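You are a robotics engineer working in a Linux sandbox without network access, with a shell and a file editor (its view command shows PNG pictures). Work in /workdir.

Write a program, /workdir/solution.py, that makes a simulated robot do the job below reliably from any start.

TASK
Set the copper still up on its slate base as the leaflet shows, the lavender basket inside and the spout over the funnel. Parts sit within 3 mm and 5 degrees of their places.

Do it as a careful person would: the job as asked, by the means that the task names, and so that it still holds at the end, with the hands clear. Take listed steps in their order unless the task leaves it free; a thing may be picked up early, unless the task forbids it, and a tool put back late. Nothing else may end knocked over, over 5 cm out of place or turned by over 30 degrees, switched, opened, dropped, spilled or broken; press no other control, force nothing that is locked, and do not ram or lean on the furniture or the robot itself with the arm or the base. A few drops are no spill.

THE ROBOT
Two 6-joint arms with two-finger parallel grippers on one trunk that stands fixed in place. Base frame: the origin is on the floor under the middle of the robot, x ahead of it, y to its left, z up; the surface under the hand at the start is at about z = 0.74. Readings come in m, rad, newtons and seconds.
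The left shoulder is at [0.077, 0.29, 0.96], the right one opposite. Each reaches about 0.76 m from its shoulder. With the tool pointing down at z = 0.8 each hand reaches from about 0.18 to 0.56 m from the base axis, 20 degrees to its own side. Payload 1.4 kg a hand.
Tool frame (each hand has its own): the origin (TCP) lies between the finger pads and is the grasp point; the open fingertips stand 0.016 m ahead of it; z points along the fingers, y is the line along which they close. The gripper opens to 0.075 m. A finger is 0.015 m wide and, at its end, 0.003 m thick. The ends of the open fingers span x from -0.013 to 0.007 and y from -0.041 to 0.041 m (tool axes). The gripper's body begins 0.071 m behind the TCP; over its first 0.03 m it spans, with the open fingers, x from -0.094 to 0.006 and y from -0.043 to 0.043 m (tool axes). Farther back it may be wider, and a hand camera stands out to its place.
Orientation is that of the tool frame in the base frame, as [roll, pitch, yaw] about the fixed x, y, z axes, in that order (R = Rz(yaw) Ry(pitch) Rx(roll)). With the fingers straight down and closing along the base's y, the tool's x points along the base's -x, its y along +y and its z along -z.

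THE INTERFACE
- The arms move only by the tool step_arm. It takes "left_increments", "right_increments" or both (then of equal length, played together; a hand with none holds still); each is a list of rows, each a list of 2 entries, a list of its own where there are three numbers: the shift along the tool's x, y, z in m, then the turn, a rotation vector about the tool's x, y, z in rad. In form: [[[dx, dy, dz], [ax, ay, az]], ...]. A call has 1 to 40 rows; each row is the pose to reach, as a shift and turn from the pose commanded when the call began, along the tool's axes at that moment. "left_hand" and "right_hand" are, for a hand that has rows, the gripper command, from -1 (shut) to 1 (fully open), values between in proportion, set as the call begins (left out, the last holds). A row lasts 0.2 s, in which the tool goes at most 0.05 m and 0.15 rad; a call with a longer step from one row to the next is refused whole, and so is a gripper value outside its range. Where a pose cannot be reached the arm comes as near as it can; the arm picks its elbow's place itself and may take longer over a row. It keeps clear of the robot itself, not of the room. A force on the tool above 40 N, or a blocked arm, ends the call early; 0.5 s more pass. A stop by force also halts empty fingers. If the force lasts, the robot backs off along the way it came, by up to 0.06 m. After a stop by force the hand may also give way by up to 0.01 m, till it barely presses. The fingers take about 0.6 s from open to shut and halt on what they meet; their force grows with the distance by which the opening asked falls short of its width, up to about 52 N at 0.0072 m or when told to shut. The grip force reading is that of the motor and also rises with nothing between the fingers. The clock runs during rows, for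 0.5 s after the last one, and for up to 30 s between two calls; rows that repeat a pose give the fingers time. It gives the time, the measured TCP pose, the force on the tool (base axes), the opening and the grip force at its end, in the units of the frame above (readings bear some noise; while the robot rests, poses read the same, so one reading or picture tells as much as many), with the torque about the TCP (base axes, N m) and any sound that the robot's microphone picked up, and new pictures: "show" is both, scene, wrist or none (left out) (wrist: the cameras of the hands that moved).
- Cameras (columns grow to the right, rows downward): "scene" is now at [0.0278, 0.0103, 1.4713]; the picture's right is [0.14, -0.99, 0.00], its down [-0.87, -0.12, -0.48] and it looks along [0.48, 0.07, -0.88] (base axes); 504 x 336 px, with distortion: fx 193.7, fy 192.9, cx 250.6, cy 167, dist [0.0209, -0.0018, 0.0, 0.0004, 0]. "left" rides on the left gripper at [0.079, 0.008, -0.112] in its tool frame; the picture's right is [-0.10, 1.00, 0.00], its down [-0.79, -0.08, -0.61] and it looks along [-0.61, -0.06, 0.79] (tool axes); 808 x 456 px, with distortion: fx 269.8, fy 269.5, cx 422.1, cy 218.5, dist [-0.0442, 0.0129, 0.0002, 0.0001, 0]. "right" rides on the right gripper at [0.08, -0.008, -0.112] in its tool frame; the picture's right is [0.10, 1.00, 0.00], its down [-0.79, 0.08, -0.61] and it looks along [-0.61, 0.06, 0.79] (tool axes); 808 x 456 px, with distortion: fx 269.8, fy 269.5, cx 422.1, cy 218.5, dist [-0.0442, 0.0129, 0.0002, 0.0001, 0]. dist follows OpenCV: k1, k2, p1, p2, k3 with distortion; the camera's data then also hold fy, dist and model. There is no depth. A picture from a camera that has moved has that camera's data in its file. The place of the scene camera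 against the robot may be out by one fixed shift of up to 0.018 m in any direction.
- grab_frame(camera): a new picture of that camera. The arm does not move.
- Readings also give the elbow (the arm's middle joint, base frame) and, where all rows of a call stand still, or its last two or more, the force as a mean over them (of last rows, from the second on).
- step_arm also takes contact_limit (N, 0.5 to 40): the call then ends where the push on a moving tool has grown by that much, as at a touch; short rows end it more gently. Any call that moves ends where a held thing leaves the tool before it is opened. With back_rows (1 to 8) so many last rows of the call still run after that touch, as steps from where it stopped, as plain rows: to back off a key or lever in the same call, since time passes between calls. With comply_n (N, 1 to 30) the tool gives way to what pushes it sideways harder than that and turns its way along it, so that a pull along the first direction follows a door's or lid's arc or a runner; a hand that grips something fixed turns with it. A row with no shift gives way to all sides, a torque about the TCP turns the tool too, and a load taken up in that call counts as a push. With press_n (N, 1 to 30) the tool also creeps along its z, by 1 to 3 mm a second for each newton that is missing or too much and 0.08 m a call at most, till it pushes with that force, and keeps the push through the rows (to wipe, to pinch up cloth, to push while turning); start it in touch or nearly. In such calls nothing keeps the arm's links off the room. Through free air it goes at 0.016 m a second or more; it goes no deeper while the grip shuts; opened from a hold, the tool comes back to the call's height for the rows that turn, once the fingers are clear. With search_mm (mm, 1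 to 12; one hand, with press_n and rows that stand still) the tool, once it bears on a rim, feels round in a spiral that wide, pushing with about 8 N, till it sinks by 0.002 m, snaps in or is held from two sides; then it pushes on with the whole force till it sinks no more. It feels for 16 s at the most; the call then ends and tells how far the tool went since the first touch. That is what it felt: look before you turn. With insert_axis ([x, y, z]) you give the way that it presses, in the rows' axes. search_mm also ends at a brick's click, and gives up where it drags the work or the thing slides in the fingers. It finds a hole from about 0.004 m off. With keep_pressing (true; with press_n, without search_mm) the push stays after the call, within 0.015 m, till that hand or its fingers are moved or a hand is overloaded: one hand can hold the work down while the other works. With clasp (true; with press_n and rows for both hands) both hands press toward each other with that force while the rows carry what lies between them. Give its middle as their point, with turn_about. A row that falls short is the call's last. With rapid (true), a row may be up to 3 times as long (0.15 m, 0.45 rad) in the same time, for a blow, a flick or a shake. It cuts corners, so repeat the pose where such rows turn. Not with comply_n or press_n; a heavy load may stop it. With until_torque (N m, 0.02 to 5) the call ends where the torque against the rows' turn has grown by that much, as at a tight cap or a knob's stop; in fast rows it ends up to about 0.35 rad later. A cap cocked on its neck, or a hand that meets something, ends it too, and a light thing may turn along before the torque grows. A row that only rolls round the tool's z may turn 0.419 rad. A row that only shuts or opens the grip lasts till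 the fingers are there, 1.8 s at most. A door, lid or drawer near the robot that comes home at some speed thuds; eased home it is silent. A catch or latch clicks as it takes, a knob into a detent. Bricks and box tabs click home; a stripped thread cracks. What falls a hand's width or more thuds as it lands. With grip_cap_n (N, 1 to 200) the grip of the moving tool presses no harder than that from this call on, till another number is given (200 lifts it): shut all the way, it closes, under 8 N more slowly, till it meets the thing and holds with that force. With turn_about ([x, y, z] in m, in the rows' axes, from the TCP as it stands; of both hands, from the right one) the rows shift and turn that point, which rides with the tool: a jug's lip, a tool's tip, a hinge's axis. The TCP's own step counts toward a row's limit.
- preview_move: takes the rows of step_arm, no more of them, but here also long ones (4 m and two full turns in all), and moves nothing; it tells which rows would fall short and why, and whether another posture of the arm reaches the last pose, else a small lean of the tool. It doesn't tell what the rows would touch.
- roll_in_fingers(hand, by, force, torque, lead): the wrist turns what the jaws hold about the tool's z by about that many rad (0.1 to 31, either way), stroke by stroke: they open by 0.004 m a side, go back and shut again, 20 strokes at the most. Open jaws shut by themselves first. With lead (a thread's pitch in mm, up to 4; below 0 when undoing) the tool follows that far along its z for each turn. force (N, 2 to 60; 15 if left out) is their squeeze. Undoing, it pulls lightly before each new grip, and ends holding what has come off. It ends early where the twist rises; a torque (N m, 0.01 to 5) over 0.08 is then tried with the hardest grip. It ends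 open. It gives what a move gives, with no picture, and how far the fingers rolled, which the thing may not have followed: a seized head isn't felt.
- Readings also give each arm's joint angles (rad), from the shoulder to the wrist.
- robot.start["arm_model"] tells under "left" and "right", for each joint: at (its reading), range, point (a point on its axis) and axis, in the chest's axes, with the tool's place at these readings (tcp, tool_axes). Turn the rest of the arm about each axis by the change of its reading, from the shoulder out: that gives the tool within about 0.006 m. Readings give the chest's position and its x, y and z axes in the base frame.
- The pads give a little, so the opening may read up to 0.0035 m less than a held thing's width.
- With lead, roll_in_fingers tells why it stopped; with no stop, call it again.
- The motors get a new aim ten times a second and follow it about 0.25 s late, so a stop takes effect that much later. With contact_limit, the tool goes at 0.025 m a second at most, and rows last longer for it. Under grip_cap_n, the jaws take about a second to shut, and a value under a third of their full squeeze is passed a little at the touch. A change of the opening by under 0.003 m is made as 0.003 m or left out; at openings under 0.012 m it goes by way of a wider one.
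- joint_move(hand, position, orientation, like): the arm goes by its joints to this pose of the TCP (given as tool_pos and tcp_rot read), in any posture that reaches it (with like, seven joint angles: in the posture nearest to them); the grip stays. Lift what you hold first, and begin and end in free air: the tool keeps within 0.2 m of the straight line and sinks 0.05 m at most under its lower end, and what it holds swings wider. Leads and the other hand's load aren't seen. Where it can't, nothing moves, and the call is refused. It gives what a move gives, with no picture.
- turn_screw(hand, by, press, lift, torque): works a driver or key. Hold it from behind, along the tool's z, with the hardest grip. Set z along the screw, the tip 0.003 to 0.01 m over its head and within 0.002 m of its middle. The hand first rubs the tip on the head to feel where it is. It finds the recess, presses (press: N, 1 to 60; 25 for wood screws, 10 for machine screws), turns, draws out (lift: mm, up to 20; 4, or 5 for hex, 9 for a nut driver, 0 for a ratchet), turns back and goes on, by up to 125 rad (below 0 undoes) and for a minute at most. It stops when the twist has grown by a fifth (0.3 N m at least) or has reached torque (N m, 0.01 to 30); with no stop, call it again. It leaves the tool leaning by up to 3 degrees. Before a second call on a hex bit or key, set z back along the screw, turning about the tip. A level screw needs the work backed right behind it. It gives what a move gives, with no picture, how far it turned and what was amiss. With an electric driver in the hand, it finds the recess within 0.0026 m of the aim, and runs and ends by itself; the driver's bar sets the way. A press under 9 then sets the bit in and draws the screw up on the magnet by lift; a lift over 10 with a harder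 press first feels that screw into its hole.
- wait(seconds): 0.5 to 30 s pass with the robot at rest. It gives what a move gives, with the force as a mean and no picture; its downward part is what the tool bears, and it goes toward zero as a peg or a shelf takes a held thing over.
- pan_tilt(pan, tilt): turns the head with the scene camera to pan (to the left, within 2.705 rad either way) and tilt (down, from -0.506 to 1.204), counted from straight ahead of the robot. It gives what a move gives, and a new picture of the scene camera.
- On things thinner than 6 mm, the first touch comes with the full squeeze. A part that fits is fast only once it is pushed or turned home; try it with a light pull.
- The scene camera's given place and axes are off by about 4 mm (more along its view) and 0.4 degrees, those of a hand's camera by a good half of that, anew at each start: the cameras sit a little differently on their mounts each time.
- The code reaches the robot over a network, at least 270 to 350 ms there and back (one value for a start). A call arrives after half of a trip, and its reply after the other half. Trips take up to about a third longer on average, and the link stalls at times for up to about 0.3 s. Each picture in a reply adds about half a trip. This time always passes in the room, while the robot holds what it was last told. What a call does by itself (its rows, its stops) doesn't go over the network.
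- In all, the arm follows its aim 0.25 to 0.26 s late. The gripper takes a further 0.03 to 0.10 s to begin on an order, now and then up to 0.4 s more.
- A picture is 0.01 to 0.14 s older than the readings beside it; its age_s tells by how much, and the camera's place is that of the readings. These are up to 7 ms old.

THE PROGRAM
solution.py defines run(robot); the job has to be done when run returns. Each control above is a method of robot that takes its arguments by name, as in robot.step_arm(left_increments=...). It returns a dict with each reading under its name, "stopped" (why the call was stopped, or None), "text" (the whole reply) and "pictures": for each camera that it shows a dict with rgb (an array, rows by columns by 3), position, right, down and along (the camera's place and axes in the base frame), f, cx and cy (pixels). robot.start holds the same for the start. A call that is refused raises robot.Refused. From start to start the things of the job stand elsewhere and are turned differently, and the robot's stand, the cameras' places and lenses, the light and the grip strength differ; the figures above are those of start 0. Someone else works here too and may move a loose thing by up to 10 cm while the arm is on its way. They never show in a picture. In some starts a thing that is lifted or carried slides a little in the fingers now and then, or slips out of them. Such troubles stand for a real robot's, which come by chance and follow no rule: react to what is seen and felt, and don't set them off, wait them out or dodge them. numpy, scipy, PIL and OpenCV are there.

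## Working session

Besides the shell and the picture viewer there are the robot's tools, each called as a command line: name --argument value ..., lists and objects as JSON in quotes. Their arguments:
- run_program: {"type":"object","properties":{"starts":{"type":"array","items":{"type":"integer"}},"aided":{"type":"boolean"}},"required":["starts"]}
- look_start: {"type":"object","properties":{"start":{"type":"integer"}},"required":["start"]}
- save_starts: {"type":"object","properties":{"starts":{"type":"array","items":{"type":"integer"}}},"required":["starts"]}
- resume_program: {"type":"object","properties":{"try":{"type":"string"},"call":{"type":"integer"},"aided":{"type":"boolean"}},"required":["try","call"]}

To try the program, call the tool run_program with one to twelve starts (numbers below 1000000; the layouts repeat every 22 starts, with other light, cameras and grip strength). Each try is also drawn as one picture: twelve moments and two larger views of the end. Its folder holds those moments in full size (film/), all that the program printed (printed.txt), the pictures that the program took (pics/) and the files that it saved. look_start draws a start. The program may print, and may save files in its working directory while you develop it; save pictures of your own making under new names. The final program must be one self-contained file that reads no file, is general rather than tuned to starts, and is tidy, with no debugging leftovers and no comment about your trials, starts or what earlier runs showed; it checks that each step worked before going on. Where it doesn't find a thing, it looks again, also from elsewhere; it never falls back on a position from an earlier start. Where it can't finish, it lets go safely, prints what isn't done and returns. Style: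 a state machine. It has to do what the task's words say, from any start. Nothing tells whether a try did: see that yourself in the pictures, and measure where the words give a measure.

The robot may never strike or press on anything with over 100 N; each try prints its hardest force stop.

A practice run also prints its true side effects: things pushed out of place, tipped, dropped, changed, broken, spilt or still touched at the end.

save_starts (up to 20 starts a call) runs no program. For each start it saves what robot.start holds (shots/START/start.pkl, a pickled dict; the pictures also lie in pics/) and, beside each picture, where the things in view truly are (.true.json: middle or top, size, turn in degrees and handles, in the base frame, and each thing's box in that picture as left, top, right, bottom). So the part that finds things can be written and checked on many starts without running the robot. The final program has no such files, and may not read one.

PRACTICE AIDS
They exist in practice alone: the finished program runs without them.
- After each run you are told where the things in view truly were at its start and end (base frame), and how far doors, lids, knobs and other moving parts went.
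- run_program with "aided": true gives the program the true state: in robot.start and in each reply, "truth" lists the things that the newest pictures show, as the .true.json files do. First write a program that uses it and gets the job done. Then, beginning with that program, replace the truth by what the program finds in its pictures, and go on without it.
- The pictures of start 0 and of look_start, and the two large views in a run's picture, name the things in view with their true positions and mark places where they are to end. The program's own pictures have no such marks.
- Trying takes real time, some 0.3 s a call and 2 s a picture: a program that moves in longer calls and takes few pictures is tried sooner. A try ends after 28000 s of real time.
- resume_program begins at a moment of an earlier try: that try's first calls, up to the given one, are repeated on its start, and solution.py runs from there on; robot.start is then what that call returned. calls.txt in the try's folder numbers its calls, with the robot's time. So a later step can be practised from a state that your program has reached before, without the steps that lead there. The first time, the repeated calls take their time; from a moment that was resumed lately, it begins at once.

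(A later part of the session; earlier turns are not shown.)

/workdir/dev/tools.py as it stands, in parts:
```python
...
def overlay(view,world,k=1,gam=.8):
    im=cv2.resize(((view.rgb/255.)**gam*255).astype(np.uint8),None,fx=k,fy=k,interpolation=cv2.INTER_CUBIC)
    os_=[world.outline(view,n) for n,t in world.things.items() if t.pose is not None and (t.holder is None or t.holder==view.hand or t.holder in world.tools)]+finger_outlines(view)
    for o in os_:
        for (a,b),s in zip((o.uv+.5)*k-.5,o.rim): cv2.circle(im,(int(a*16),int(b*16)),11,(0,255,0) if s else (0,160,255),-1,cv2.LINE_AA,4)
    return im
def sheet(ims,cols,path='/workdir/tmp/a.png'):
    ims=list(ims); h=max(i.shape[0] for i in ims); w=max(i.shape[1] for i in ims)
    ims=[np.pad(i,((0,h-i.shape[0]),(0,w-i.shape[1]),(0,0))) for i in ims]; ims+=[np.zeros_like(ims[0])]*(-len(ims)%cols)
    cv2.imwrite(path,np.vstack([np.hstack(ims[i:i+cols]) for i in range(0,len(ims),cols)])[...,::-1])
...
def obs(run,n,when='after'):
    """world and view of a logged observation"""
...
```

run_program --starts '[140,141,142,143,144,145,146,147]' --aided true

```text
start 140: the program ran to its end; ended at 632 s after 261 calls; force stops 0; side effects: none; picture: runs/031_start140/film.png
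truly, at the start (base frame, m): slate still base middle [0.405, -0.052, 0.753], turned -90.0 degrees; spirit burner middle [0.284, -0.132, 0.762], turned -14.0 degrees; wide iron stand middle [0.368, 0.313, 0.77], turned -69.0 degrees; copper boiler middle [0.563, 0.328, 0.778], turned -7.0 degrees; lavender basket middle [0.37, 0.187, 0.769], turned -157.0 degrees; onion dome middle [0.53, 0.186, 0.781], turned -131.0 degrees; small glass flask middle [0.384, -0.375, 0.768], turned -111.0 degrees; enamel funnel middle [0.259, -0.226, 0.752], turned -49.0 degrees; tall iron stand middle [0.293, -0.365, 0.785], turned -92.0 degrees; cooling pot middle [0.551, -0.381, 0.785], turned -21.0 degrees; swan neck pipe middle [0.572, -0.121, 0.75], turned 40.0 degrees; thermometer middle [0.567, -0.094, 0.749], turned -11.0 degrees; drilled oak block middle [0.418, -0.272, 0.762], turned -180.0 degrees
truly, at the end (base frame, m): slate still base middle [0.405, -0.053, 0.753], turned -90.0 degrees; spirit burner middle [0.406, 0.04, 0.78], turned 2.0 degrees; wide iron stand middle [0.404, 0.039, 0.788], turned -90.0 degrees; copper boiler middle [0.405, 0.039, 0.848], turned -52.0 degrees; onion dome middle [0.406, 0.039, 0.913], turned -146.0 degrees; small glass flask middle [0.404, -0.172, 0.786], turned -80.0 degrees; enamel funnel middle [0.405, -0.173, 0.817], turned -103.0 degrees; tall iron stand middle [0.404, -0.101, 0.803], turned -90.0 degrees; cooling pot middle [0.405, -0.118, 0.885], turned -90.0 degrees; swan neck pipe middle [0.405, -0.031, 0.956], turned -90.0 degrees; thermometer middle [0.405, 0.039, 1.012], turned 131.0 degrees; address label middle [0.31, 0.46, 0.815], turned -90.0 degrees; label feeder middle [0.336, 0.46, 0.777], turned -90.0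 degrees; drilled oak block middle [0.418, -0.272, 0.762], turned -180.0 degrees; brown carton right bottom flap middle [0.288, 0.65, 0.744], turned to -0.0 degrees (shut 90.0, open 0.0); brown carton back bottom flap middle [0.284, 0.685, 0.751], turned to 0.0 degrees (shut 90.0, open 0.0)
truly, parts that move: brown carton back bottom flap turns from 90 (shut) to 0 (open) degrees: 0 at the start, 0 to 0 on the way, 0 at the end; brown carton right bottom flap turns from 90 (shut) to 0 (open) degrees: -0 at the start, -0 to -0 on the way, -0 at the end; brown carton right top flap turns from 90 (shut) to 0 (open) degrees: -0 at the start, -0 to -0 on the way, -0 at the end; brown carton right wall turns from 90 (shut) to 0 (open) degrees: 2 at the start, 2 to 2 on the way, 2 at the end; brown carton back wall turns from 90 (shut) to 0 (open) degrees: 178 at the start, 178 to 178 on the way, 178 at the end
#209 pipe: test: the held thing left the tool
#260 The still is set up.
TRUE over 2.6mm/3deg:

start 141: the program ran to its end; ended at 714 s after 300 calls; force stops 0; side effects: none; picture: runs/031_start141/film.png
truly, at the start (base frame, m): slate still base middle [0.455, -0.002, 0.753], turned -90.0 degrees; spirit burner middle [0.382, 0.234, 0.762], turned -60.0 degrees; wide iron stand middle [0.369, 0.373, 0.77], turned -176.0 degrees; copper boiler middle [0.535, 0.406, 0.778], turned -71.0 degrees; lavender basket middle [0.571, 0.022, 0.769], turned -11.0 degrees; onion dome middle [0.555, 0.226, 0.781], turned 103.0 degrees; small glass flask middle [0.436, -0.342, 0.768], turned 88.0 degrees; enamel funnel middle [0.61, -0.295, 0.757], turned -85.0 degrees; tall iron stand middle [0.322, -0.331, 0.785], turned -84.0 degrees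; cooling pot middle [0.704, -0.256, 0.785], turned 83.0 degrees; swan neck pipe middle [0.535, -0.222, 0.786], turned 180.0 degrees; thermometer middle [0.304, -0.137, 0.749], turned -112.0 degrees; address label middle [0.36, 0.51, 0.815], turned -90.0 degrees; label feeder middle [0.386, 0.51, 0.777], turned -90.0 degrees; drilled oak block middle [0.468, -0.222, 0.762], turned -180.0 degrees; brown carton right bottom flap middle [0.338, 0.7, 0.744], turned to -0.0 degrees (shut 90.0, open 0.0)
truly, at the end (base frame, m): slate still base middle [0.455, -0.003, 0.753], turned -90.0 degrees; spirit burner middle [0.454, 0.09, 0.78], turned -75.0 degrees; wide iron stand middle [0.454, 0.092, 0.788], turned 180.0 degrees; copper boiler middle [0.454, 0.09, 0.848], turned -116.0 degrees; onion dome middle [0.455, 0.09, 0.913], turned -97.0 degrees; small glass flask middle [0.454, -0.121, 0.786], turned 118.0 degrees; enamel funnel middle [0.455, -0.121, 0.817], turned -61.0 degrees; tall iron stand middle [0.455, -0.05, 0.803], turned -90.0 degrees; cooling pot middle [0.455, -0.066, 0.885], turned -90.0 degrees; swan neck pipe middle [0.455, 0.02, 0.956], turned -90.0 degrees; thermometer middle [0.456, 0.09, 1.012], turned 123.0 degrees; address label middle [0.36, 0.51, 0.815], turned -90.0 degrees; label feeder middle [0.386, 0.51, 0.777], turned -90.0 degrees; drilled oak block middle [0.468, -0.222, 0.762], turned 180.0 degrees; brown carton back bottom flap middle [0.334, 0.735, 0.751], turned to 0.0 degrees (shut 90.0, open 0.0); brown carton back wall middle [0.423, 0.735, 0.751], turned to 178.0 degrees (shut 90.0, open 0.0)
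truly, parts that move: brown carton right bottom flap turns from 90 (shut) to 0 (open) degrees: -0 at the start, -0 to -0 on the way, -0 at the end; brown carton right top flap turns from 90 (shut) to 0 (open) degrees: -0 at the start, -0 to -0 on the way, -0 at the end; brown carton right wall turns from 90 (shut) to 0 (open) degrees: 2 at the start, 2 to 2 on the way, 2 at the end; brown carton back bottom flap turns from 90 (shut) to 0 (open) degrees: 0 at the start, 0 to 0 on the way, 0 at the end; brown carton back wall turns from 90 (shut) to 0 (open) degrees: 178 at the start, 178 to 178 on the way, 178 at the end; brown carton back top flap turns from 90 (shut) to 0 (open) degrees: 0 at the start, 0 to 0 on the way, 0 at the end
#112 dome: things are not as they were
#125 dome: test: the held thing left the tool
#299 The still is set up.
TRUE over 2.6mm/3deg: wide(-3,-1,0|0,0)

start 142: the program ran to its end; ended at 718 s after 277 calls; force stops 0; side effects: none; picture: runs/031_start142/film.png
truly, at the start (base frame, m): slate still base middle [0.355, 0.098, 0.753], turned -90.0 degrees; spirit burner middle [0.367, 0.338, 0.762], turned -25.0 degrees; wide iron stand middle [0.354, 0.459, 0.77], turned 104.0 degrees; copper boiler middle [0.496, 0.481, 0.778], turned -88.0 degrees; lavender basket middle [0.237, 0.235, 0.769], turned 16.0 degrees; onion dome middle [0.49, 0.217, 0.781], turned -165.0 degrees; small glass flask middle [0.329, -0.195, 0.768], turned 0.0 degrees; enamel funnel middle [0.239, -0.032, 0.757], turned -169.0 degrees; tall iron stand middle [0.224, -0.241, 0.785], turned -96.0 degrees; cooling pot middle [0.536, -0.241, 0.785], turned -77.0 degrees; swan neck pipe middle [0.549, -0.136, 0.75], turned 117.0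 degrees; thermometer middle [0.193, 0.099, 0.749], turned 119.0 degrees; drilled oak block middle [0.368, -0.122, 0.762], turned -180.0 degrees; leaflet middle [0.657, 0.099, 0.873], turned -90.0 degrees
truly, at the end (base frame, m): slate still base middle [0.355, 0.098, 0.753], turned -90.0 degrees; spirit burner middle [0.354, 0.19, 0.78], turned -55.0 degrees; wide iron stand middle [0.354, 0.191, 0.788], turned 0.0 degrees; copper boiler middle [0.355, 0.19, 0.848], turned -125.0 degrees; onion dome middle [0.355, 0.19, 0.913], turned -167.0 degrees; small glass flask middle [0.355, -0.021, 0.786], turned 15.0 degrees; enamel funnel middle [0.355, -0.022, 0.817], turned 177.0 degrees; tall iron stand middle [0.356, 0.049, 0.803], turned -90.0 degrees; cooling pot middle [0.355, 0.033, 0.885], turned -90.0 degrees; swan neck pipe middle [0.355, 0.12, 0.956], turned -90.0 degrees; thermometer middle [0.356, 0.189, 1.012], turned 64.0 degrees; address label middle [0.26, 0.61, 0.815], turned -90.0 degrees; label feeder middle [0.286, 0.61, 0.777], turned -90.0 degrees; drilled oak block middle [0.368, -0.122, 0.762], turned -180.0 degrees
truly, parts that move: brown carton right bottom flap turns from 90 (shut) to 0 (open) degrees: -0 at the start, -0 to -0 on the way, -0 at the end; brown carton right top flap turns from 90 (shut) to 0 (open) degrees: -0 at the start, -0 to -0 on the way, -0 at the end; brown carton right wall turns from 90 (shut) to 0 (open) degrees: 2 at the start, 2 to 2 on the way, 2 at the end; brown carton back wall turns from 90 (shut) to 0 (open) degrees: 178 at the start, 178 to 178 on the way, 178 at the end
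#54 wide stand: things are not as they were
#89 boiler: test: the held thing left the tool
#276 The still is set up.
TRUE over 2.6mm/3deg:

start 143: the program ran to its end; ended at 858 s after 298 calls; force stops 0; side effects: none; picture: runs/031_start143/film.png
truly, at the start (base frame, m): slate still base middle [0.405, 0.148, 0.753], turned -90.0 degrees; spirit burner middle [0.528, 0.208, 0.762], turned 1.0 degrees; wide iron stand middle [0.341, 0.423, 0.77], turned -118.0 degrees; copper boiler middle [0.522, 0.417, 0.778], turned 135.0 degrees; lavender basket middle [0.455, 0.548, 0.769], turned 178.0 degrees; onion dome middle [0.279, 0.235, 0.781], turned 3.0 degrees; small glass flask middle [0.396, -0.166, 0.768], turned 88.0 degrees; enamel funnel middle [0.294, 0.096, 0.757], turned 148.0 degrees; tall iron stand middle [0.28, -0.179, 0.785], turned -71.0 degrees; cooling pot middle [0.541, -0.214, 0.785], turned 36.0 degrees; swan neck pipe middle [0.574, -0.047, 0.75], turned -64.0 degrees; thermometer middle [0.353, -0.133, 0.749], turned -49.0 degrees; drilled oak block middle [0.422, -0.08, 0.762], turned -179.0 degrees; leaflet middle [0.727, 0.22, 0.873], turned -88.0 degrees
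truly, at the end (base frame, m): slate still base middle [0.405, 0.147, 0.753], turned -90.0 degrees; spirit burner middle [0.405, 0.24, 0.78], turned -18.0 degrees; wide iron stand middle [0.405, 0.24, 0.788], turned -179.0 degrees; copper boiler middle [0.405, 0.24, 0.848], turned 104.0 degrees; onion dome middle [0.405, 0.239, 0.913], turned 6.0 degrees; small glass flask middle [0.405, 0.028, 0.786], turned 119.0 degrees; enamel funnel middle [0.405, 0.027, 0.817], turned 134.0 degrees; tall iron stand middle [0.404, 0.099, 0.803], turned -90.0 degrees; cooling pot middle [0.406, 0.082, 0.885], turned -90.0 degrees; swan neck pipe middle [0.405, 0.169, 0.956], turned -89.0 degrees; thermometer middle [0.404, 0.24, 1.012], turned 82.0 degrees; address label middle [0.31, 0.66, 0.815], turned -90.0 degrees; label feeder middle [0.336, 0.66, 0.777], turned -90.0 degrees; drilled oak block middle [0.421, -0.08, 0.762], turned -179.0 degrees
truly, parts that move: brown carton right top flap turns from 90 (shut) to 0 (open) degrees: -0 at the start, -0 to -0 on the way, -0 at the end; brown carton right bottom flap turns from 90 (shut) to 0 (open) degrees: -0 at the start, -0 to -0 on the way, -0 at the end; brown carton back wall turns from 90 (shut) to 0 (open) degrees: 178 at the start, 178 to 178 on the way, 178 at the end; brown carton back bottom flap turns from 90 (shut) to 0 (open) degrees: 0 at the start, 0 to 0 on the way, 0 at the end
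#29 burner: test: the held thing left the tool
#178 pot: test: the held thing left the tool
#214 pot: it is caught on the rim of its seat
#242 pipe: test: the held thing left the tool
#297 The still is set up.
TRUE over 2.6mm/3deg:

start 144: the program ran to its end; ended at 668 s after 265 calls; force stops 0; side effects: none; picture: runs/031_start144/film.png
truly, at the start (base frame, m): slate still base middle [0.403, 0.031, 0.753], turned -92.0 degrees; spirit burner middle [0.266, 0.2, 0.762], turned 64.0 degrees; wide iron stand middle [0.38, 0.331, 0.77], turned -58.0 degrees; copper boiler middle [0.603, 0.391, 0.778], turned 42.0 degrees; lavender basket middle [0.264, 0.069, 0.769], turned -5.0 degrees; onion dome middle [0.544, 0.081, 0.781], turned 4.0 degrees; small glass flask middle [0.583, -0.102, 0.768], turned 28.0 degrees; enamel funnel middle [0.267, -0.05, 0.757], turned 171.0 degrees; tall iron stand middle [0.368, -0.261, 0.785], turned -98.0 degrees; cooling pot middle [0.518, -0.272, 0.785], turned -85.0 degrees; swan neck pipe middle [0.485, -0.172, 0.786], turned 180.0 degrees; thermometer middle [0.551, -0.034, 0.749], turned 107.0 degrees; address label middle [0.31, 0.56, 0.815], turned -90.0 degrees; drilled oak block middle [0.418, -0.172, 0.762], turned -180.0 degrees; label feeder middle [0.336, 0.56, 0.777], turned -90.0 degrees; leaflet middle [0.732, 0.036, 0.873], turned -90.0 degrees
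truly, at the end (base frame, m): slate still base middle [0.403, 0.031, 0.753], turned -92.0 degrees; spirit burner middle [0.407, 0.123, 0.78], turned 62.0 degrees; wide iron stand middle [0.405, 0.123, 0.788], turned -92.0 degrees; copper boiler middle [0.405, 0.122, 0.848], turned 13.0 degrees; onion dome middle [0.405, 0.123, 0.913], turned 6.0 degrees; small glass flask middle [0.4, -0.088, 0.786], turned 41.0 degrees; enamel funnel middle [0.4, -0.088, 0.817], turned 153.0 degrees; tall iron stand middle [0.402, -0.016, 0.803], turned -92.0 degrees; cooling pot middle [0.4, -0.033, 0.885], turned -92.0 degrees; swan neck pipe middle [0.403, 0.053, 0.956], turned -92.0 degrees; thermometer middle [0.406, 0.123, 1.012], turned 54.0 degrees; address label middle [0.31, 0.56, 0.815], turned -90.0 degrees; label feeder middle [0.336, 0.56, 0.777], turned -90.0 degrees; drilled oak block middle [0.417, -0.172, 0.762], turned 180.0 degrees; brown carton back bottom flap middle [0.284, 0.785, 0.751], turned to 0.0 degrees (shut 90.0, open 0.0); brown carton back wall middle [0.373, 0.785, 0.751], turned to 178.0 degrees (shut 90.0, open 0.0)
truly, parts that move: brown carton back bottom flap turns from 90 (shut) to 0 (open) degrees: 0 at the start, 0 to 0 on the way, 0 at the end; brown carton right bottom flap turns from 90 (shut) to 0 (open) degrees: -0 at the start, -0 to -0 on the way, -0 at the end; brown carton right top flap turns from 90 (shut) to 0 (open) degrees: -0 at the start, -0 to -0 on the way, -0 at the end; brown carton right wall turns from 90 (shut) to 0 (open) degrees: 2 at the start, 2 to 2 on the way, 2 at the end; brown carton back wall turns from 90 (shut) to 0 (open) degrees: 178 at the start, 178 to 178 on the way, 178 at the end
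#43 wide stand: things are not as they were
#264 The still is set up.
TRUE over 2.6mm/3deg:

start 145: the program ran to its end; ended at 745 s after 299 calls; force stops 0; side effects: none; picture: runs/031_start145/film.png
truly, at the start (base frame, m): slate still base middle [0.455, 0.048, 0.753], turned -90.0 degrees; spirit burner middle [0.583, 0.463, 0.762], turned -101.0 degrees; wide iron stand middle [0.382, 0.414, 0.77], turned -18.0 degrees; copper boiler middle [0.569, 0.329, 0.778], turned -61.0 degrees; lavender basket middle [0.314, 0.244, 0.769], turned 22.0 degrees; onion dome middle [0.589, 0.076, 0.781], turned -80.0 degrees; small glass flask middle [0.423, -0.313, 0.768], turned -102.0 degrees; enamel funnel middle [0.315, -0.128, 0.753], turned -30.0 degrees; tall iron stand middle [0.309, -0.272, 0.785], turned 75.0 degrees; cooling pot middle [0.604, -0.332, 0.785], turned -3.0 degrees; swan neck pipe middle [0.57, -0.158, 0.759], turned 80.0 degrees; thermometer middle [0.582, -0.045, 0.749], turned -40.0 degrees; address label middle [0.36, 0.56, 0.815], turned -90.0 degrees; label feeder middle [0.386, 0.56, 0.777], turned -90.0 degrees; drilled oak block middle [0.467, -0.172, 0.762], turned -180.0 degrees; brown carton right bottom flap middle [0.338, 0.75, 0.744], turned to -0.0 degrees (shut 90.0, open 0.0)
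truly, at the end (base frame, m): slate still base middle [0.455, 0.047, 0.753], turned -90.0 degrees; spirit burner middle [0.455, 0.139, 0.78], turned -147.0 degrees; wide iron stand middle [0.454, 0.139, 0.788], turned -91.0 degrees; copper boiler middle [0.455, 0.14, 0.848], turned -79.0 degrees; onion dome middle [0.455, 0.14, 0.913], turned -79.0 degrees; small glass flask middle [0.454, -0.072, 0.786], turned -72.0 degrees; enamel funnel middle [0.454, -0.072, 0.817], turned -75.0 degrees; tall iron stand middle [0.455, -0.001, 0.803], turned 90.0 degrees; cooling pot middle [0.455, -0.017, 0.885], turned -90.0 degrees; swan neck pipe middle [0.455, 0.069, 0.956], turned -90.0 degrees; thermometer middle [0.456, 0.14, 1.012], turned 74.0 degrees; address label middle [0.36, 0.56, 0.815], turned -90.0 degrees; label feeder middle [0.386, 0.56, 0.777], turned -90.0 degrees; drilled oak block middle [0.467, -0.172, 0.762], turned -180.0 degrees; brown carton right bottom flap middle [0.338, 0.75, 0.744], turned to -0.0 degrees (shut 90.0, open 0.0); brown carton back bottom flap middle [0.334, 0.785, 0.751], turned to 0.0 degrees (shut 90.0, open 0.0)
truly, parts that move: brown carton right bottom flap turns from 90 (shut) to 0 (open) degrees: -0 at the start, -0 to -0 on the way, -0 at the end; brown carton right top flap turns from 90 (shut) to 0 (open) degrees: -0 at the start, -0 to -0 on the way, -0 at the end; brown carton right wall turns from 90 (shut) to 0 (open) degrees: 2 at the start, 2 to 2 on the way, 2 at the end; brown carton back bottom flap turns from 90 (shut) to 0 (open) degrees: 0 at the start, 0 to 0 on the way, 0 at the end
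#69 boiler: the left arm was halted: stopped in row 6 (left hand): the held thing left the tool; the commanded pose is now the measured one
#233 pipe: test: the held thing left the tool
#298 The still is set up.
TRUE over 2.6mm/3deg:

start 146: the program ran to its end; ended at 706 s after 283 calls; force stops 0; side effects: none; picture: runs/031_start146/film.png
truly, at the start (base frame, m): slate still base middle [0.344, 0.034, 0.753], turned 2.0 degrees; spirit burner middle [0.405, 0.174, 0.762], turned 26.0 degrees; wide iron stand middle [0.217, 0.413, 0.77], turned -7.0 degrees; copper boiler middle [0.499, 0.476, 0.778], turned 93.0 degrees; lavender basket middle [0.278, 0.25, 0.769], turned 85.0 degrees; onion dome middle [0.368, 0.464, 0.781], turned -107.0 degrees; small glass flask middle [0.356, -0.238, 0.768], turned 14.0 degrees; enamel funnel middle [0.215, 0.151, 0.757], turned -122.0 degrees; tall iron stand middle [0.236, -0.231, 0.785], turned 108.0 degrees; cooling pot middle [0.514, -0.219, 0.785], turned 136.0 degrees; swan neck pipe middle [0.437, -0.107, 0.786], turned 179.0 degrees; thermometer middle [0.521, -0.046, 0.749], turned 95.0 degrees; drilled oak block middle [0.37, -0.105, 0.762], turned 179.0 degrees; leaflet middle [0.681, 0.093, 0.873], turned -89.0 degrees
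truly, at the end (base frame, m): slate still base middle [0.344, 0.034, 0.753], turned 2.0 degrees; spirit burner middle [0.253, 0.031, 0.78], turned -2.0 degrees; wide iron stand middle [0.252, 0.032, 0.788], turned -88.0 degrees; copper boiler middle [0.252, 0.032, 0.848], turned 19.0 degrees; onion dome middle [0.251, 0.031, 0.913], turned -35.0 degrees; small glass flask middle [0.463, 0.037, 0.786], turned 75.0 degrees; enamel funnel middle [0.463, 0.037, 0.817], turned -75.0 degrees; tall iron stand middle [0.391, 0.035, 0.803], turned 92.0 degrees; cooling pot middle [0.408, 0.036, 0.885], turned 2.0 degrees; swan neck pipe middle [0.321, 0.034, 0.956], turned 2.0 degrees; thermometer middle [0.25, 0.032, 1.012], turned 178.0 degrees; address label middle [0.26, 0.61, 0.815], turned -90.0 degrees; label feeder middle [0.286, 0.61, 0.777], turned -90.0 degrees; drilled oak block middle [0.37, -0.105, 0.762], turned 179.0 degrees
truly, parts that move: brown carton right bottom flap turns from 90 (shut) to 0 (open) degrees: -0 at the start, -0 to -0 on the way, -0 at the end; brown carton right top flap turns from 90 (shut) to 0 (open) degrees: -0 at the start, -0 to -0 on the way, -0 at the end
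#106 dome: test: the held thing left the tool
#282 The still is set up.
TRUE over 2.6mm/3deg:

start 147: the program ran to its end; ended at 1640 s after 432 calls; force stops 0; side effects: st holder was pushed out of place; picture: runs/031_start147/film.png
truly, at the start (base frame, m): slate still base middle [0.356, 0.044, 0.753], turned -86.0 degrees; spirit burner middle [0.283, 0.271, 0.762], turned -29.0 degrees; wide iron stand middle [0.302, 0.416, 0.77], turned -21.0 degrees; copper boiler middle [0.462, 0.401, 0.778], turned 177.0 degrees; lavender basket middle [0.501, 0.019, 0.769], turned -40.0 degrees; onion dome middle [0.511, 0.155, 0.781], turned 3.0 degrees; small glass flask middle [0.421, -0.3, 0.768], turned 116.0 degrees; enamel funnel middle [0.236, -0.087, 0.757], turned -91.0 degrees; tall iron stand middle [0.313, -0.255, 0.785], turned -180.0 degrees; cooling pot middle [0.526, -0.294, 0.785], turned 0.0 degrees; swan neck pipe middle [0.47, -0.147, 0.759], turned 115.0 degrees; thermometer middle [0.212, -0.024, 0.749], turned -79.0 degrees; drilled oak block middle [0.367, -0.172, 0.762], turned 180.0 degrees; leaflet middle [0.674, 0.017, 0.873], turned -90.0 degrees
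truly, at the end (base frame, m): slate still base middle [0.356, 0.044, 0.753], turned -86.0 degrees; spirit burner middle [0.348, 0.137, 0.78], turned -24.0 degrees; wide iron stand middle [0.35, 0.138, 0.788], turned -86.0 degrees; copper boiler middle [0.35, 0.137, 0.848], turned 134.0 degrees; onion dome middle [0.35, 0.137, 0.913], turned -61.0 degrees; small glass flask middle [0.364, -0.075, 0.786], turned 151.0 degrees; enamel funnel middle [0.365, -0.076, 0.817], turned -102.0 degrees; tall iron stand middle [0.359, -0.004, 0.803], turned -177.0 degrees; cooling pot middle [0.359, -0.02, 0.885], turned -90.0 degrees; swan neck pipe middle [0.355, 0.066, 0.956], turned -86.0 degrees; thermometer middle [0.35, 0.136, 1.012], turned 128.0 degrees; address label middle [0.26, 0.56, 0.815], turned -90.0 degrees; label feeder middle [0.286, 0.56, 0.777], turned -90.0 degrees; drilled oak block middle [0.38, -0.25, 0.762], turned 154.0 degrees; brown carton back bottom flap middle [0.234, 0.785, 0.751], turned to 0.0 degrees (shut 90.0, open 0.0); brown carton back wall middle [0.323, 0.785, 0.751], turned to 178.0 degrees (shut 90.0, open 0.0)
truly, parts that move: brown carton back bottom flap turns from 90 (shut) to 0 (open) degrees: 0 at the start, 0 to 0 on the way, 0 at the end; brown carton right bottom flap turns from 90 (shut) to 0 (open) degrees: -0 at the start, -0 to -0 on the way, -0 at the end; brown carton right top flap turns from 90 (shut) to 0 (open) degrees: -0 at the start, -0 to -0 on the way, -0 at the end; brown carton right wall turns from 90 (shut) to 0 (open) degrees: 2 at the start, 2 to 2 on the way, 2 at the end; brown carton back wall turns from 90 (shut) to 0 (open) degrees: 178 at the start, 178 to 178 on the way, 178 at the end; brown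 carton back top flap turns from 90 (shut) to 0 (open) degrees: 0 at the start, 0 to 0 on the way, 0 at the end
#22 burner: things are not as they were
#233 pipe: test: the held thing left the tool
#236 pipe: things are not as they were
#240 pipe: things are not as they were
#283 pipe: the pipe is nowhere to be seen
#290 dome: the boiler has left its place
#431 The still is set up.
TRUE over 2.6mm/3deg: pot(-1,-0,0|-4,0)
```

```bash
cd /workdir && cat lg && grep -n -v "miss\|   #" runs/031_start147/log.txt | awk -F: '$1>0' | cut -d: -f2- | grep -n "" | sed -n '/pipe #2[0-3]/,$p' | cut -d: -f2- | cut -c1-220 | head -150
```

```text
#!/bin/bash
# ./lg RUN [from to] : condensed log
f=/workdir/runs/$1/log.txt
clean() { sed 's/ \/ stops so far: [0-9]*//' $f | grep -v "TEXT stops so far: [0-9]*$"; }
if [ -z "$2" ]; then clean | grep -v "rows\|miss \[" | grep -v "^PLAN\|^GRASP\|^LIFT\|^CARRY\|^LOWER\|^RELEASE\|^CHECK\|^RECOVER" | sed 's/ play.*missing//; s/ \[\] / /; s/ real [0-9]*//; s/ t=[0-9]*//; s/ [0-9.]*s$//' | awk '/^APPROACH/{printf "\n"} {gsub(/^ +/,""); gsub(/OBS /,""); gsub(/APPROACH /,""); printf "%s; ",$0}'; echo
else clean | awk -v a=$2 -v b=$3 '{if(match($0,/#[0-9]+/)) n=substr($0,RSTART+1,RLENGTH-1)+0} n>=a&&n<=b' | sed 's/ play.*missing//; s/lag(mrad)//; s/ real [0-9]*//; s/  */ /g' | awk '/^ miss/{printf "%s",$0; next} {printf "\n%s",$0}' | cut -c1-190; echo; fi
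PLAN pipe #222 t=530 real 719 
APPROACH pipe #222 t=530 real 721 right seat cost 4.4 lean 9/68
GRASP pipe #224 t=542 real 732 
LIFT pipe #228 t=548 real 735 
CARRY pipe #229 t=550 real 737 
!! TEST DROP pipe at [351. 121.], 209 mm up
!! pipe: test: the held thing left the tool
RECOVER pipe #233 t=562 real 749 
CARRY pipe #235 t=564 real 752 
!! pipe: things are not as they were
RECOVER pipe #236 t=566 real 755 
CARRY pipe #238 t=569 real 758 
   FAR #239 14.6
!! pipe: things are not as they were
RECOVER pipe #240 t=577 real 771 
   FAR #253 7.2
   FAR #254 7.4
   FAR #261 7.2
   FAR #276 4.0
   FAR #279 5.7
!! pipe: the pipe is nowhere to be seen
RECOVER pipe #283 t=1217 real 2341 
   TEXT heard: thud
PLAN pipe #285 t=1250 real 2374 
GO_BACK pipe #288 t=1263 real 2400 
!! dome: the boiler has left its place
RECOVER dome #290 t=1288 real 2419 
PLAN dome #292 t=1291 real 2421 
APPROACH dome #292 t=1291 real 2424 left table cost 9.2 lean 10/10
GRASP dome #295 t=1304 real 2437 
LIFT dome #298 t=1310 real 2441 
CARRY dome #299 t=1312 real 2444 
LOWER dome #300 t=1316 real 2451 
SET_DOWN dome #303 t=1322 real 2456 
RELEASE dome #304 t=1323 real 2458 
CHECK dome #307 t=1328 real 2464 
PLAN basket #307 t=1328 real 2464 
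APPROACH basket #307 t=1328 real 2466 left table cost 9.4 lean 0/0
GRASP basket #309 t=1339 real 2475 
LIFT basket #311 t=1343 real 2478 
CARRY basket #312 t=1345 real 2483 
LOWER basket #313 t=1352 real 2491 
SET_DOWN basket #316 t=1357 real 2496 
RELEASE basket #317 t=1358 real 2498 
CHECK basket #320 t=1363 real 2503 
PLAN boiler #320 t=1363 real 2503 
APPROACH boiler #320 t=1363 real 2504 left seat cost 0.5 lean 0/0
GRASP boiler #322 t=1374 real 2513 
LIFT boiler #324 t=1379 real 2518 
CARRY boiler #325 t=1381 real 2521 
LOWER boiler #326 t=1383 real 2525 
CENTRE boiler #330 t=1389 real 2530 
SET_DOWN boiler #334 t=1395 real 2541 
RELEASE boiler #335 t=1396 real 2543 
CHECK boiler #338 t=1401 real 2549 
   SITS [-1.3  0.7  0.3] tilt 0.3 yaw 44.8
PLAN basket #338 t=1401 real 2549 
APPROACH basket #338 t=1401 real 2550 left seat cost 0.6 lean 0/0
GRASP basket #340 t=1410 real 2559 
LIFT basket #342 t=1414 real 2562 
CARRY basket #343 t=1415 real 2564 
LOWER basket #344 t=1421 real 2574 
CENTRE basket #353 t=1435 real 2592 
SET_DOWN basket #354 t=1436 real 2595 
RELEASE basket #355 t=1439 real 2598 
CHECK basket #358 t=1444 real 2604 
   SITS [-0.3  0.6  0.2] tilt 0.1 yaw -90.0
PLAN dome #358 t=1444 real 2604 
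APPROACH dome #358 t=1444 real 2605 left seat cost 0.6 lean 10/10
GRASP dome #360 t=1452 real 2614 
LIFT dome #362 t=1456 real 2617 
CARRY dome #363 t=1458 real 2619 
LOWER dome #364 t=1462 real 2628 
CENTRE dome #369 t=1471 real 2640 
SET_DOWN dome #371 t=1475 real 2649 
RELEASE dome #372 t=1476 real 2652 
CHECK dome #375 t=1481 real 2659 
   SITS [-0.5 -0.1  0.5] tilt 0.4 yaw 30.3
PLAN pipe #375 t=1481 real 2659 
APPROACH pipe #375 t=1481 real 2664 right air cost 25.3 lean 2/70
GRASP pipe #378 t=1496 real 2677 
LIFT pipe #382 t=1502 real 2682 
CARRY pipe #383 t=1504 real 2684 
OFFER pipe #384 t=1509 real 2692 
PLAN pipe #384 t=1509 real 2692 
APPROACH pipe #384 t=1509 real 2695 left seat cost 1.9 lean 83/53
GRASP pipe #386 t=1524 real 2716 
LIFT pipe #388 t=1528 real 2721 
CARRY pipe #391 t=1536 real 2731 
SIGHT pipe #392 t=1541 real 2741 
LOWER pipe #394 t=1550 real 2754 
CENTRE pipe #399 t=1557 real 2762 
SET_DOWN pipe #401 t=1560 real 2768 
RELEASE pipe #402 t=1562 real 2770 
CHECK pipe #405 t=1567 real 2777 
   SITS [-0.4 -0.3  0.4] tilt 0.1 yaw -0.3
PLAN thermometer #405 t=1567 real 2777 
APPROACH thermometer #405 t=1567 real 2779 right seat cost 4.5 lean 16/80
GRASP thermometer #408 t=1584 real 2795 
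LIFT thermometer #410 t=1588 real 2799 
CARRY thermometer #411 t=1590 real 2802 
LOWER thermometer #412 t=1595 real 2812 
CENTRE thermometer #420 t=1606 real 2828 
SET_DOWN thermometer #422 t=1609 real 2835 
RELEASE thermometer #423 t=1610 real 2837 
CHECK thermometer #426 t=1616 real 2843 
   SITS [-0.4 -0.2  0.3] tilt 0.3 yaw -135.0
PLAN the still #426 t=1616 real 2843 
INSPECT the still #426 t=1616 real 2843 
!! The still is set up.
TRUE burn(-1,-1,0|0,0) wide(-2,1,0|0,0) boil(-1,1,-0|0,0) bask(0,0,-0|0,0) dome(-1,1,0|0,0) flas(-0,-0,0|0,0) funn(1,1,0|0,0) tall(1,-0,0|-1,0) pot(-1,-0,0|-4,0) pipe(0,1,-0|0,0) ther(0,0,0|0,0)
END real 2862
```

View /workdir/runs/031_start147/film.png

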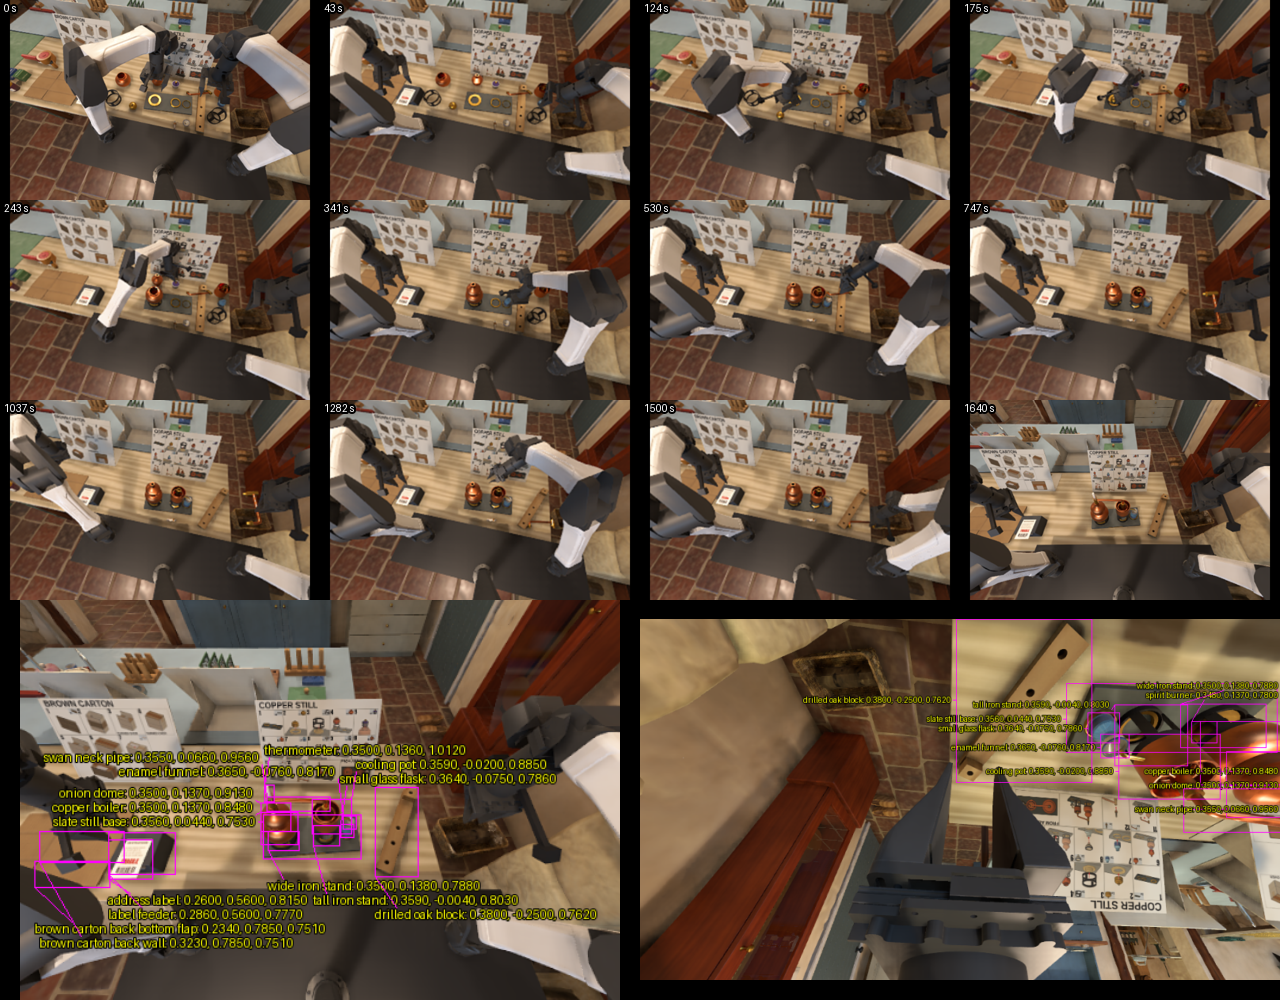

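```bash
cd /workdir && ./lg 031_start147 229 250; ./lg 031_start147 282 290; cat tmp/v2.py | head -30; grep -n "def " dev/tools.py
```

```text
 #229 r rows 7 [ 0 -10 -7 4 -1 -2] F [ 0 0 -2] gap 11.2 miss [0.1 0.5 0.2] 0.2deg
CARRY pipe #229 t=550 
 #230 r rows 29 [ -2 0 -6 -14 10 -8] F [-2 -7 -2] gap 11.2
!! TEST DROP pipe at [351. 121.], 209 mm up
 #231 r rows 1 [ 1 -2 1 -11 9 -7] F [-1 -2 -1] gap 16.6
 #232 r rows 1 [ 2 -4 0 -13 10 -7] F [-1 -3 0] gap 16.6
 #233 r rows 1 [ 0 -4 -4 -5 7 -1] F [1 2 0] gap 11.2
!! pipe: test: the held thing left the tool
RECOVER pipe #233 t=562 
 #234 r rows 1 [ 1 0 -5 -9 8 -4] F [-1 -1 0] gap 11.2
 #235 r rows 2 [ 2 -9 -10 0 6 3] F [1 7 0] gap 11.2 miss [ 0.8 -0.6 -0.4] 0.1deg
CARRY pipe #235 t=564 
 #236 r rows 3 [ 2 -4 -3 -11 13 0] F [ 0 -1 0] gap 11.2 miss [travel] 1.1
 OBS #236 pipe 0.25/123 d0.0 ['pipe'] 0.6s
!! pipe: things are not as they were
RECOVER pipe #236 t=566 
 #237 r rows 1 [-1 -2 -1 -7 8 -3] F [-1 0 1] gap 11.2
 #238 r rows 2 [ 0 -6 -2 -14 4 -3] F [-1 -2 -2] gap 11.2 miss [ 0. -0.6 -0.4] 0.3deg
CARRY pipe #238 t=569 
 #239 r rows 24 [-13 18 5 -2 48 2] F [0 2 3] gap 11.2 miss [travel] 14.6
 FAR #239 14.6
 #240 r rows 1 [-13 17 5 -2 48 2] F [-1 2 3] gap 11.2
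 OBS #240 pipe 0.55/123 d5.6|block 0.09/196 d0.0 ['block'] RETAKE1 0.7s
!! pipe: things are not as they were
RECOVER pipe #240 t=577 
 #241 r rows 1 [-1 1 1 -1 9 1] F [2 1 0] gap 11.2
 #242 r rows 2 [-2 -6 -2 0 -2 0] F [ 0 1 -1] gap 11.2 miss [ 0.3 1.1 -0. ] 0.1deg
 #243 r rows 18 [-4 -9 -3 -4 1 -8] F [ 0 1 -2] gap 11.2 miss [travel] 0.7
 #244 l rows 24 [-1 5 4 -8 4 9] F [-1 1 0] gap 36.5 miss [travel] 1.1
 OBS #244 pipe 0.09/65 d0.0 ['block', 'pipe'] 0.2s
 #245 l rows 14 [ 0 -5 11 -4 6 5] F [1 1 0] gap 36.5 miss [travel] 2.3
 OBS #245 ['block', 'pipe'] 0.5s
 #246 l rows 12 [-5 4 5 -3 -5 -2] F [0 0 1] gap 36.5 miss [travel] 1.0
 OBS #246 ['pipe'] 0.3s
 #247 l rows 20 [-2 6 -3 -1 2 0] F [-1 -2 -2] gap 36.5 miss [travel] 1.3
 #248 r rows 11 [ 1 4 -1 -4 -8 -2] F [0 1 0] gap 11.2 miss [travel] 2.2
 OBS #248 ['pipe'] 0.8s
 #249 r rows 12 [ 3 -3 -3 4 3 2] F [ 0 0 -1] gap 11.2 miss [travel] 1.3
 OBS #249 ['pipe'] 0.5s
 #250 r rows 17 [-3 -7 -1 2 -1 -4] F [2 0 0] gap 11.2 miss [travel] 1.4
 OBS #250 base 0.57/21 d0.1 ['pipe'] 0.3s


 #282 l rows 14 [-1 -8 -1 11 -3 -2] F [2 1 0] gap 36.5 miss [travel] 1.5
 OBS #282 dome 0.42/86 d0.0 ['pipe'] 2.5s
 #283 l rows 9 [ 2 10 -7 -1 4 0] F [1 1 1] gap 36.5 miss [travel] 3.2
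 OBS #283 dome 0.22/63 d0.0 ['pipe'] 1.5s
!! pipe: the pipe is nowhere to be seen
RECOVER pipe #283 t=1217 
 #284 r rows 1 [-4 3 -5 0 1 -5] F [ 3 -1 2] gap 11.2
 TEXT heard: thud
 #285 r rows 1 [-5 2 -3 -2 0 -5] F [ 0 -1 0] gap 18.2
PLAN pipe #285 t=1250 
 #286 l rows 19 [-2 -4 7 -9 1 2] F [-1 3 0] gap 36.5 miss [travel] 1.4
 OBS #286 ['pipe'] 0.2s
 #287 l rows 20 [ 0 15 -5 -6 1 -1] F [-1 -2 -1] gap 36.5 miss [travel] 3.4
 #288 r rows 9 [ -1 6 -6 0 3 -11] F [-2 -2 -1] gap 18.2 miss [travel] 1.5
 OBS #288 dome 0.60/42 d0.5 ['pipe'] 1.0s
GO_BACK pipe #288 t=1263 
 #289 r rows 20 [ 1 4 -5 4 -7 -8] F [-2 -1 -2] gap 18.2 miss [travel] 1.3
 OBS #289 dome 0.53/114 d0.4 [] 0.8s
 #290 r rows 18 [ 3 -10 9 -10 -1 -2] F [-2 -4 -2] gap 18.2 miss [travel] 1.0
 OBS #290 [] 0.6s
!! dome: the boiler has left its place
RECOVER dome #290 t=1288 

from surveytest import *
run=run_dir(sys.argv[1]); c=np.array(eval(sys.argv[2])); ims=[]; w=World()
for f in sorted(glob.glob(run+'/pics/*.png')):
    h=f[:-4].split('_')[-1]; n=int(os.path.basename(f)[:3])
    if h in HANDS and int(sys.argv[3])<=n<=int(sys.argv[4]):
        pic=json.load(open(f[:-4]+'.json')); pic['rgb']=cv2.imread(f)[...,::-1].copy()
        v=View(w.arms[h],pic,solve_joints(h,camera_pose(pic)@inverse(MOUNT[h]))[0],0.03)
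        if v.project(c[None])[1][0]:
            im=crop(v,[],c,.1,250); cv2.putText(im,str(n),(3,14),0,.5,(255,255,0)); ims.append(im)
sheet(ims[:int(sys.argv[5])] if len(sys.argv)>5 else ims[-10:],5)
7:def bare(w):
9:def virt(view,tgt,half=0.06,n=400):
15:    def proj(P):
18:def crop(view,items,tgt,half=.06,n=400,gam=.75,dots=True,spacing=2.):
25:def overlay(view,world,k=1,gam=.8):
31:def sheet(ims,cols,path='/workdir/tmp/a.png'):
35:def up(x,y,yaw=0,z=.74): return pose(rot_z(yaw*DEG),(x,y,z))
36:def cal(w,sd=False):
43:def truth(n):
50:def true_pose(name,t):
55:def survey(n,w):
58:def fitted(n,path='/workdir/tmp/fits.pkl'):
62:def bestviews(V,p,k=3):
66:def found(n):
68:def alltruth(n):
76:def camera_pose(picture):
79:def obs(run,n,when='after'):
89:def items(w,v): return [(t.mesh,w.in_room(t,v)) for t in w.things.values() if t.pose is not None]
90:def rel_truth(T,B=None):
94:def history(run,names,lo=0,hi=9999,flip=None):
109:def run_dir(run): return glob.glob(f'/workdir/runs/{run}*')[0] if not os.path.isdir(f'/workdir/runs/{run}') else f'/workdir/runs/{run}'
110:def run_views(run,w,count=16):
121:def scatter(x,y,c=None,title='',size=(400,400),lim=None):
```

```bash
cd /workdir && ls runs/031_start147/pics | sed -n '/^2[234]/p' | grep png | tr '\n' ' '; python - <<'E'
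import cv2, numpy as np, glob
fs=[glob.glob('/workdir/runs/031_start147/pics/%03d_*.png'%n)[0] for n in (236,239,240,244)]
ims=[cv2.resize(cv2.imread(f),(606,342)) for f in fs]
cv2.imwrite('/workdir/tmp/a.png',np.vstack([np.hstack(ims[:2]),np.hstack(ims[2:])]))
E
```

```text
222_right.png 223_right.png 227_right.png 235_right.png 240_right.png 241_right.png 242_right.png 247_right.png Traceback (most recent call last):
  File "<stdin>", line 2, in <module>
IndexError: list index out of range
```

```bash
cd /workdir && cat > tmp/o1.py <<'E'
from tools import *
run=sys.argv[1]; ims=[]
for n in map(int,sys.argv[2:]):
    o=obs(run,n); w,v=o[0],o[1]
    ims.append(cv2.resize(overlay(v,w),(646,365),interpolation=cv2.INTER_AREA))
sheet(ims,2)
E
sed -n 25,34p dev/tools.py; sed -n 79,89p dev/tools.py
```

```text
def overlay(view,world,k=1,gam=.8):
    im=cv2.resize(((view.rgb/255.)**gam*255).astype(np.uint8),None,fx=k,fy=k,interpolation=cv2.INTER_CUBIC)
    os_=[world.outline(view,n) for n,t in world.things.items() if t.pose is not None and (t.holder is None or t.holder==view.hand or t.holder in world.tools)]+finger_outlines(view)
    for o in os_:
        for (a,b),s in zip((o.uv+.5)*k-.5,o.rim): cv2.circle(im,(int(a*16),int(b*16)),11,(0,255,0) if s else (0,160,255),-1,cv2.LINE_AA,4)
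    return im
def sheet(ims,cols,path='/workdir/tmp/a.png'):
    ims=list(ims); h=max(i.shape[0] for i in ims); w=max(i.shape[1] for i in ims)
    ims=[np.pad(i,((0,h-i.shape[0]),(0,w-i.shape[1]),(0,0))) for i in ims]; ims+=[np.zeros_like(ims[0])]*(-len(ims)%cols)
    cv2.imwrite(path,np.vstack([np.hstack(ims[i:i+cols]) for i in range(0,len(ims),cols)])[...,::-1])
def obs(run,n,when='after'):
    """world and view of a logged observation"""
    run=run_dir(run)
    o=pickle.load(open(f'{run}/obs{n:04d}.pkl','rb')); w=World(); w.restore(o[when]); w.tools=dict(o['tools']); h=o['hand']
    pic=dict(o['pic'],rgb=cv2.imdecode(o['pic']['rgb'],1))
    v=View(w.arms[h],pic,o['q'] if 'q' in o else solve_joints(h,camera_pose(pic)@inverse(MOUNT[h]))[0],o['gap'])
    w.admit(v)
    if when=='after': v.play[:]=o['play']; v.update()
    w.tools[h]=v.tool; v.o=o
    return w,v
def items(w,v): return [(t.mesh,w.in_room(t,v)) for t in w.things.values() if t.pose is not None]
```

```bash
cd /workdir && ./py tmp/o1.py 031_start147 236 240 244 248
```

```text
(no output)
```

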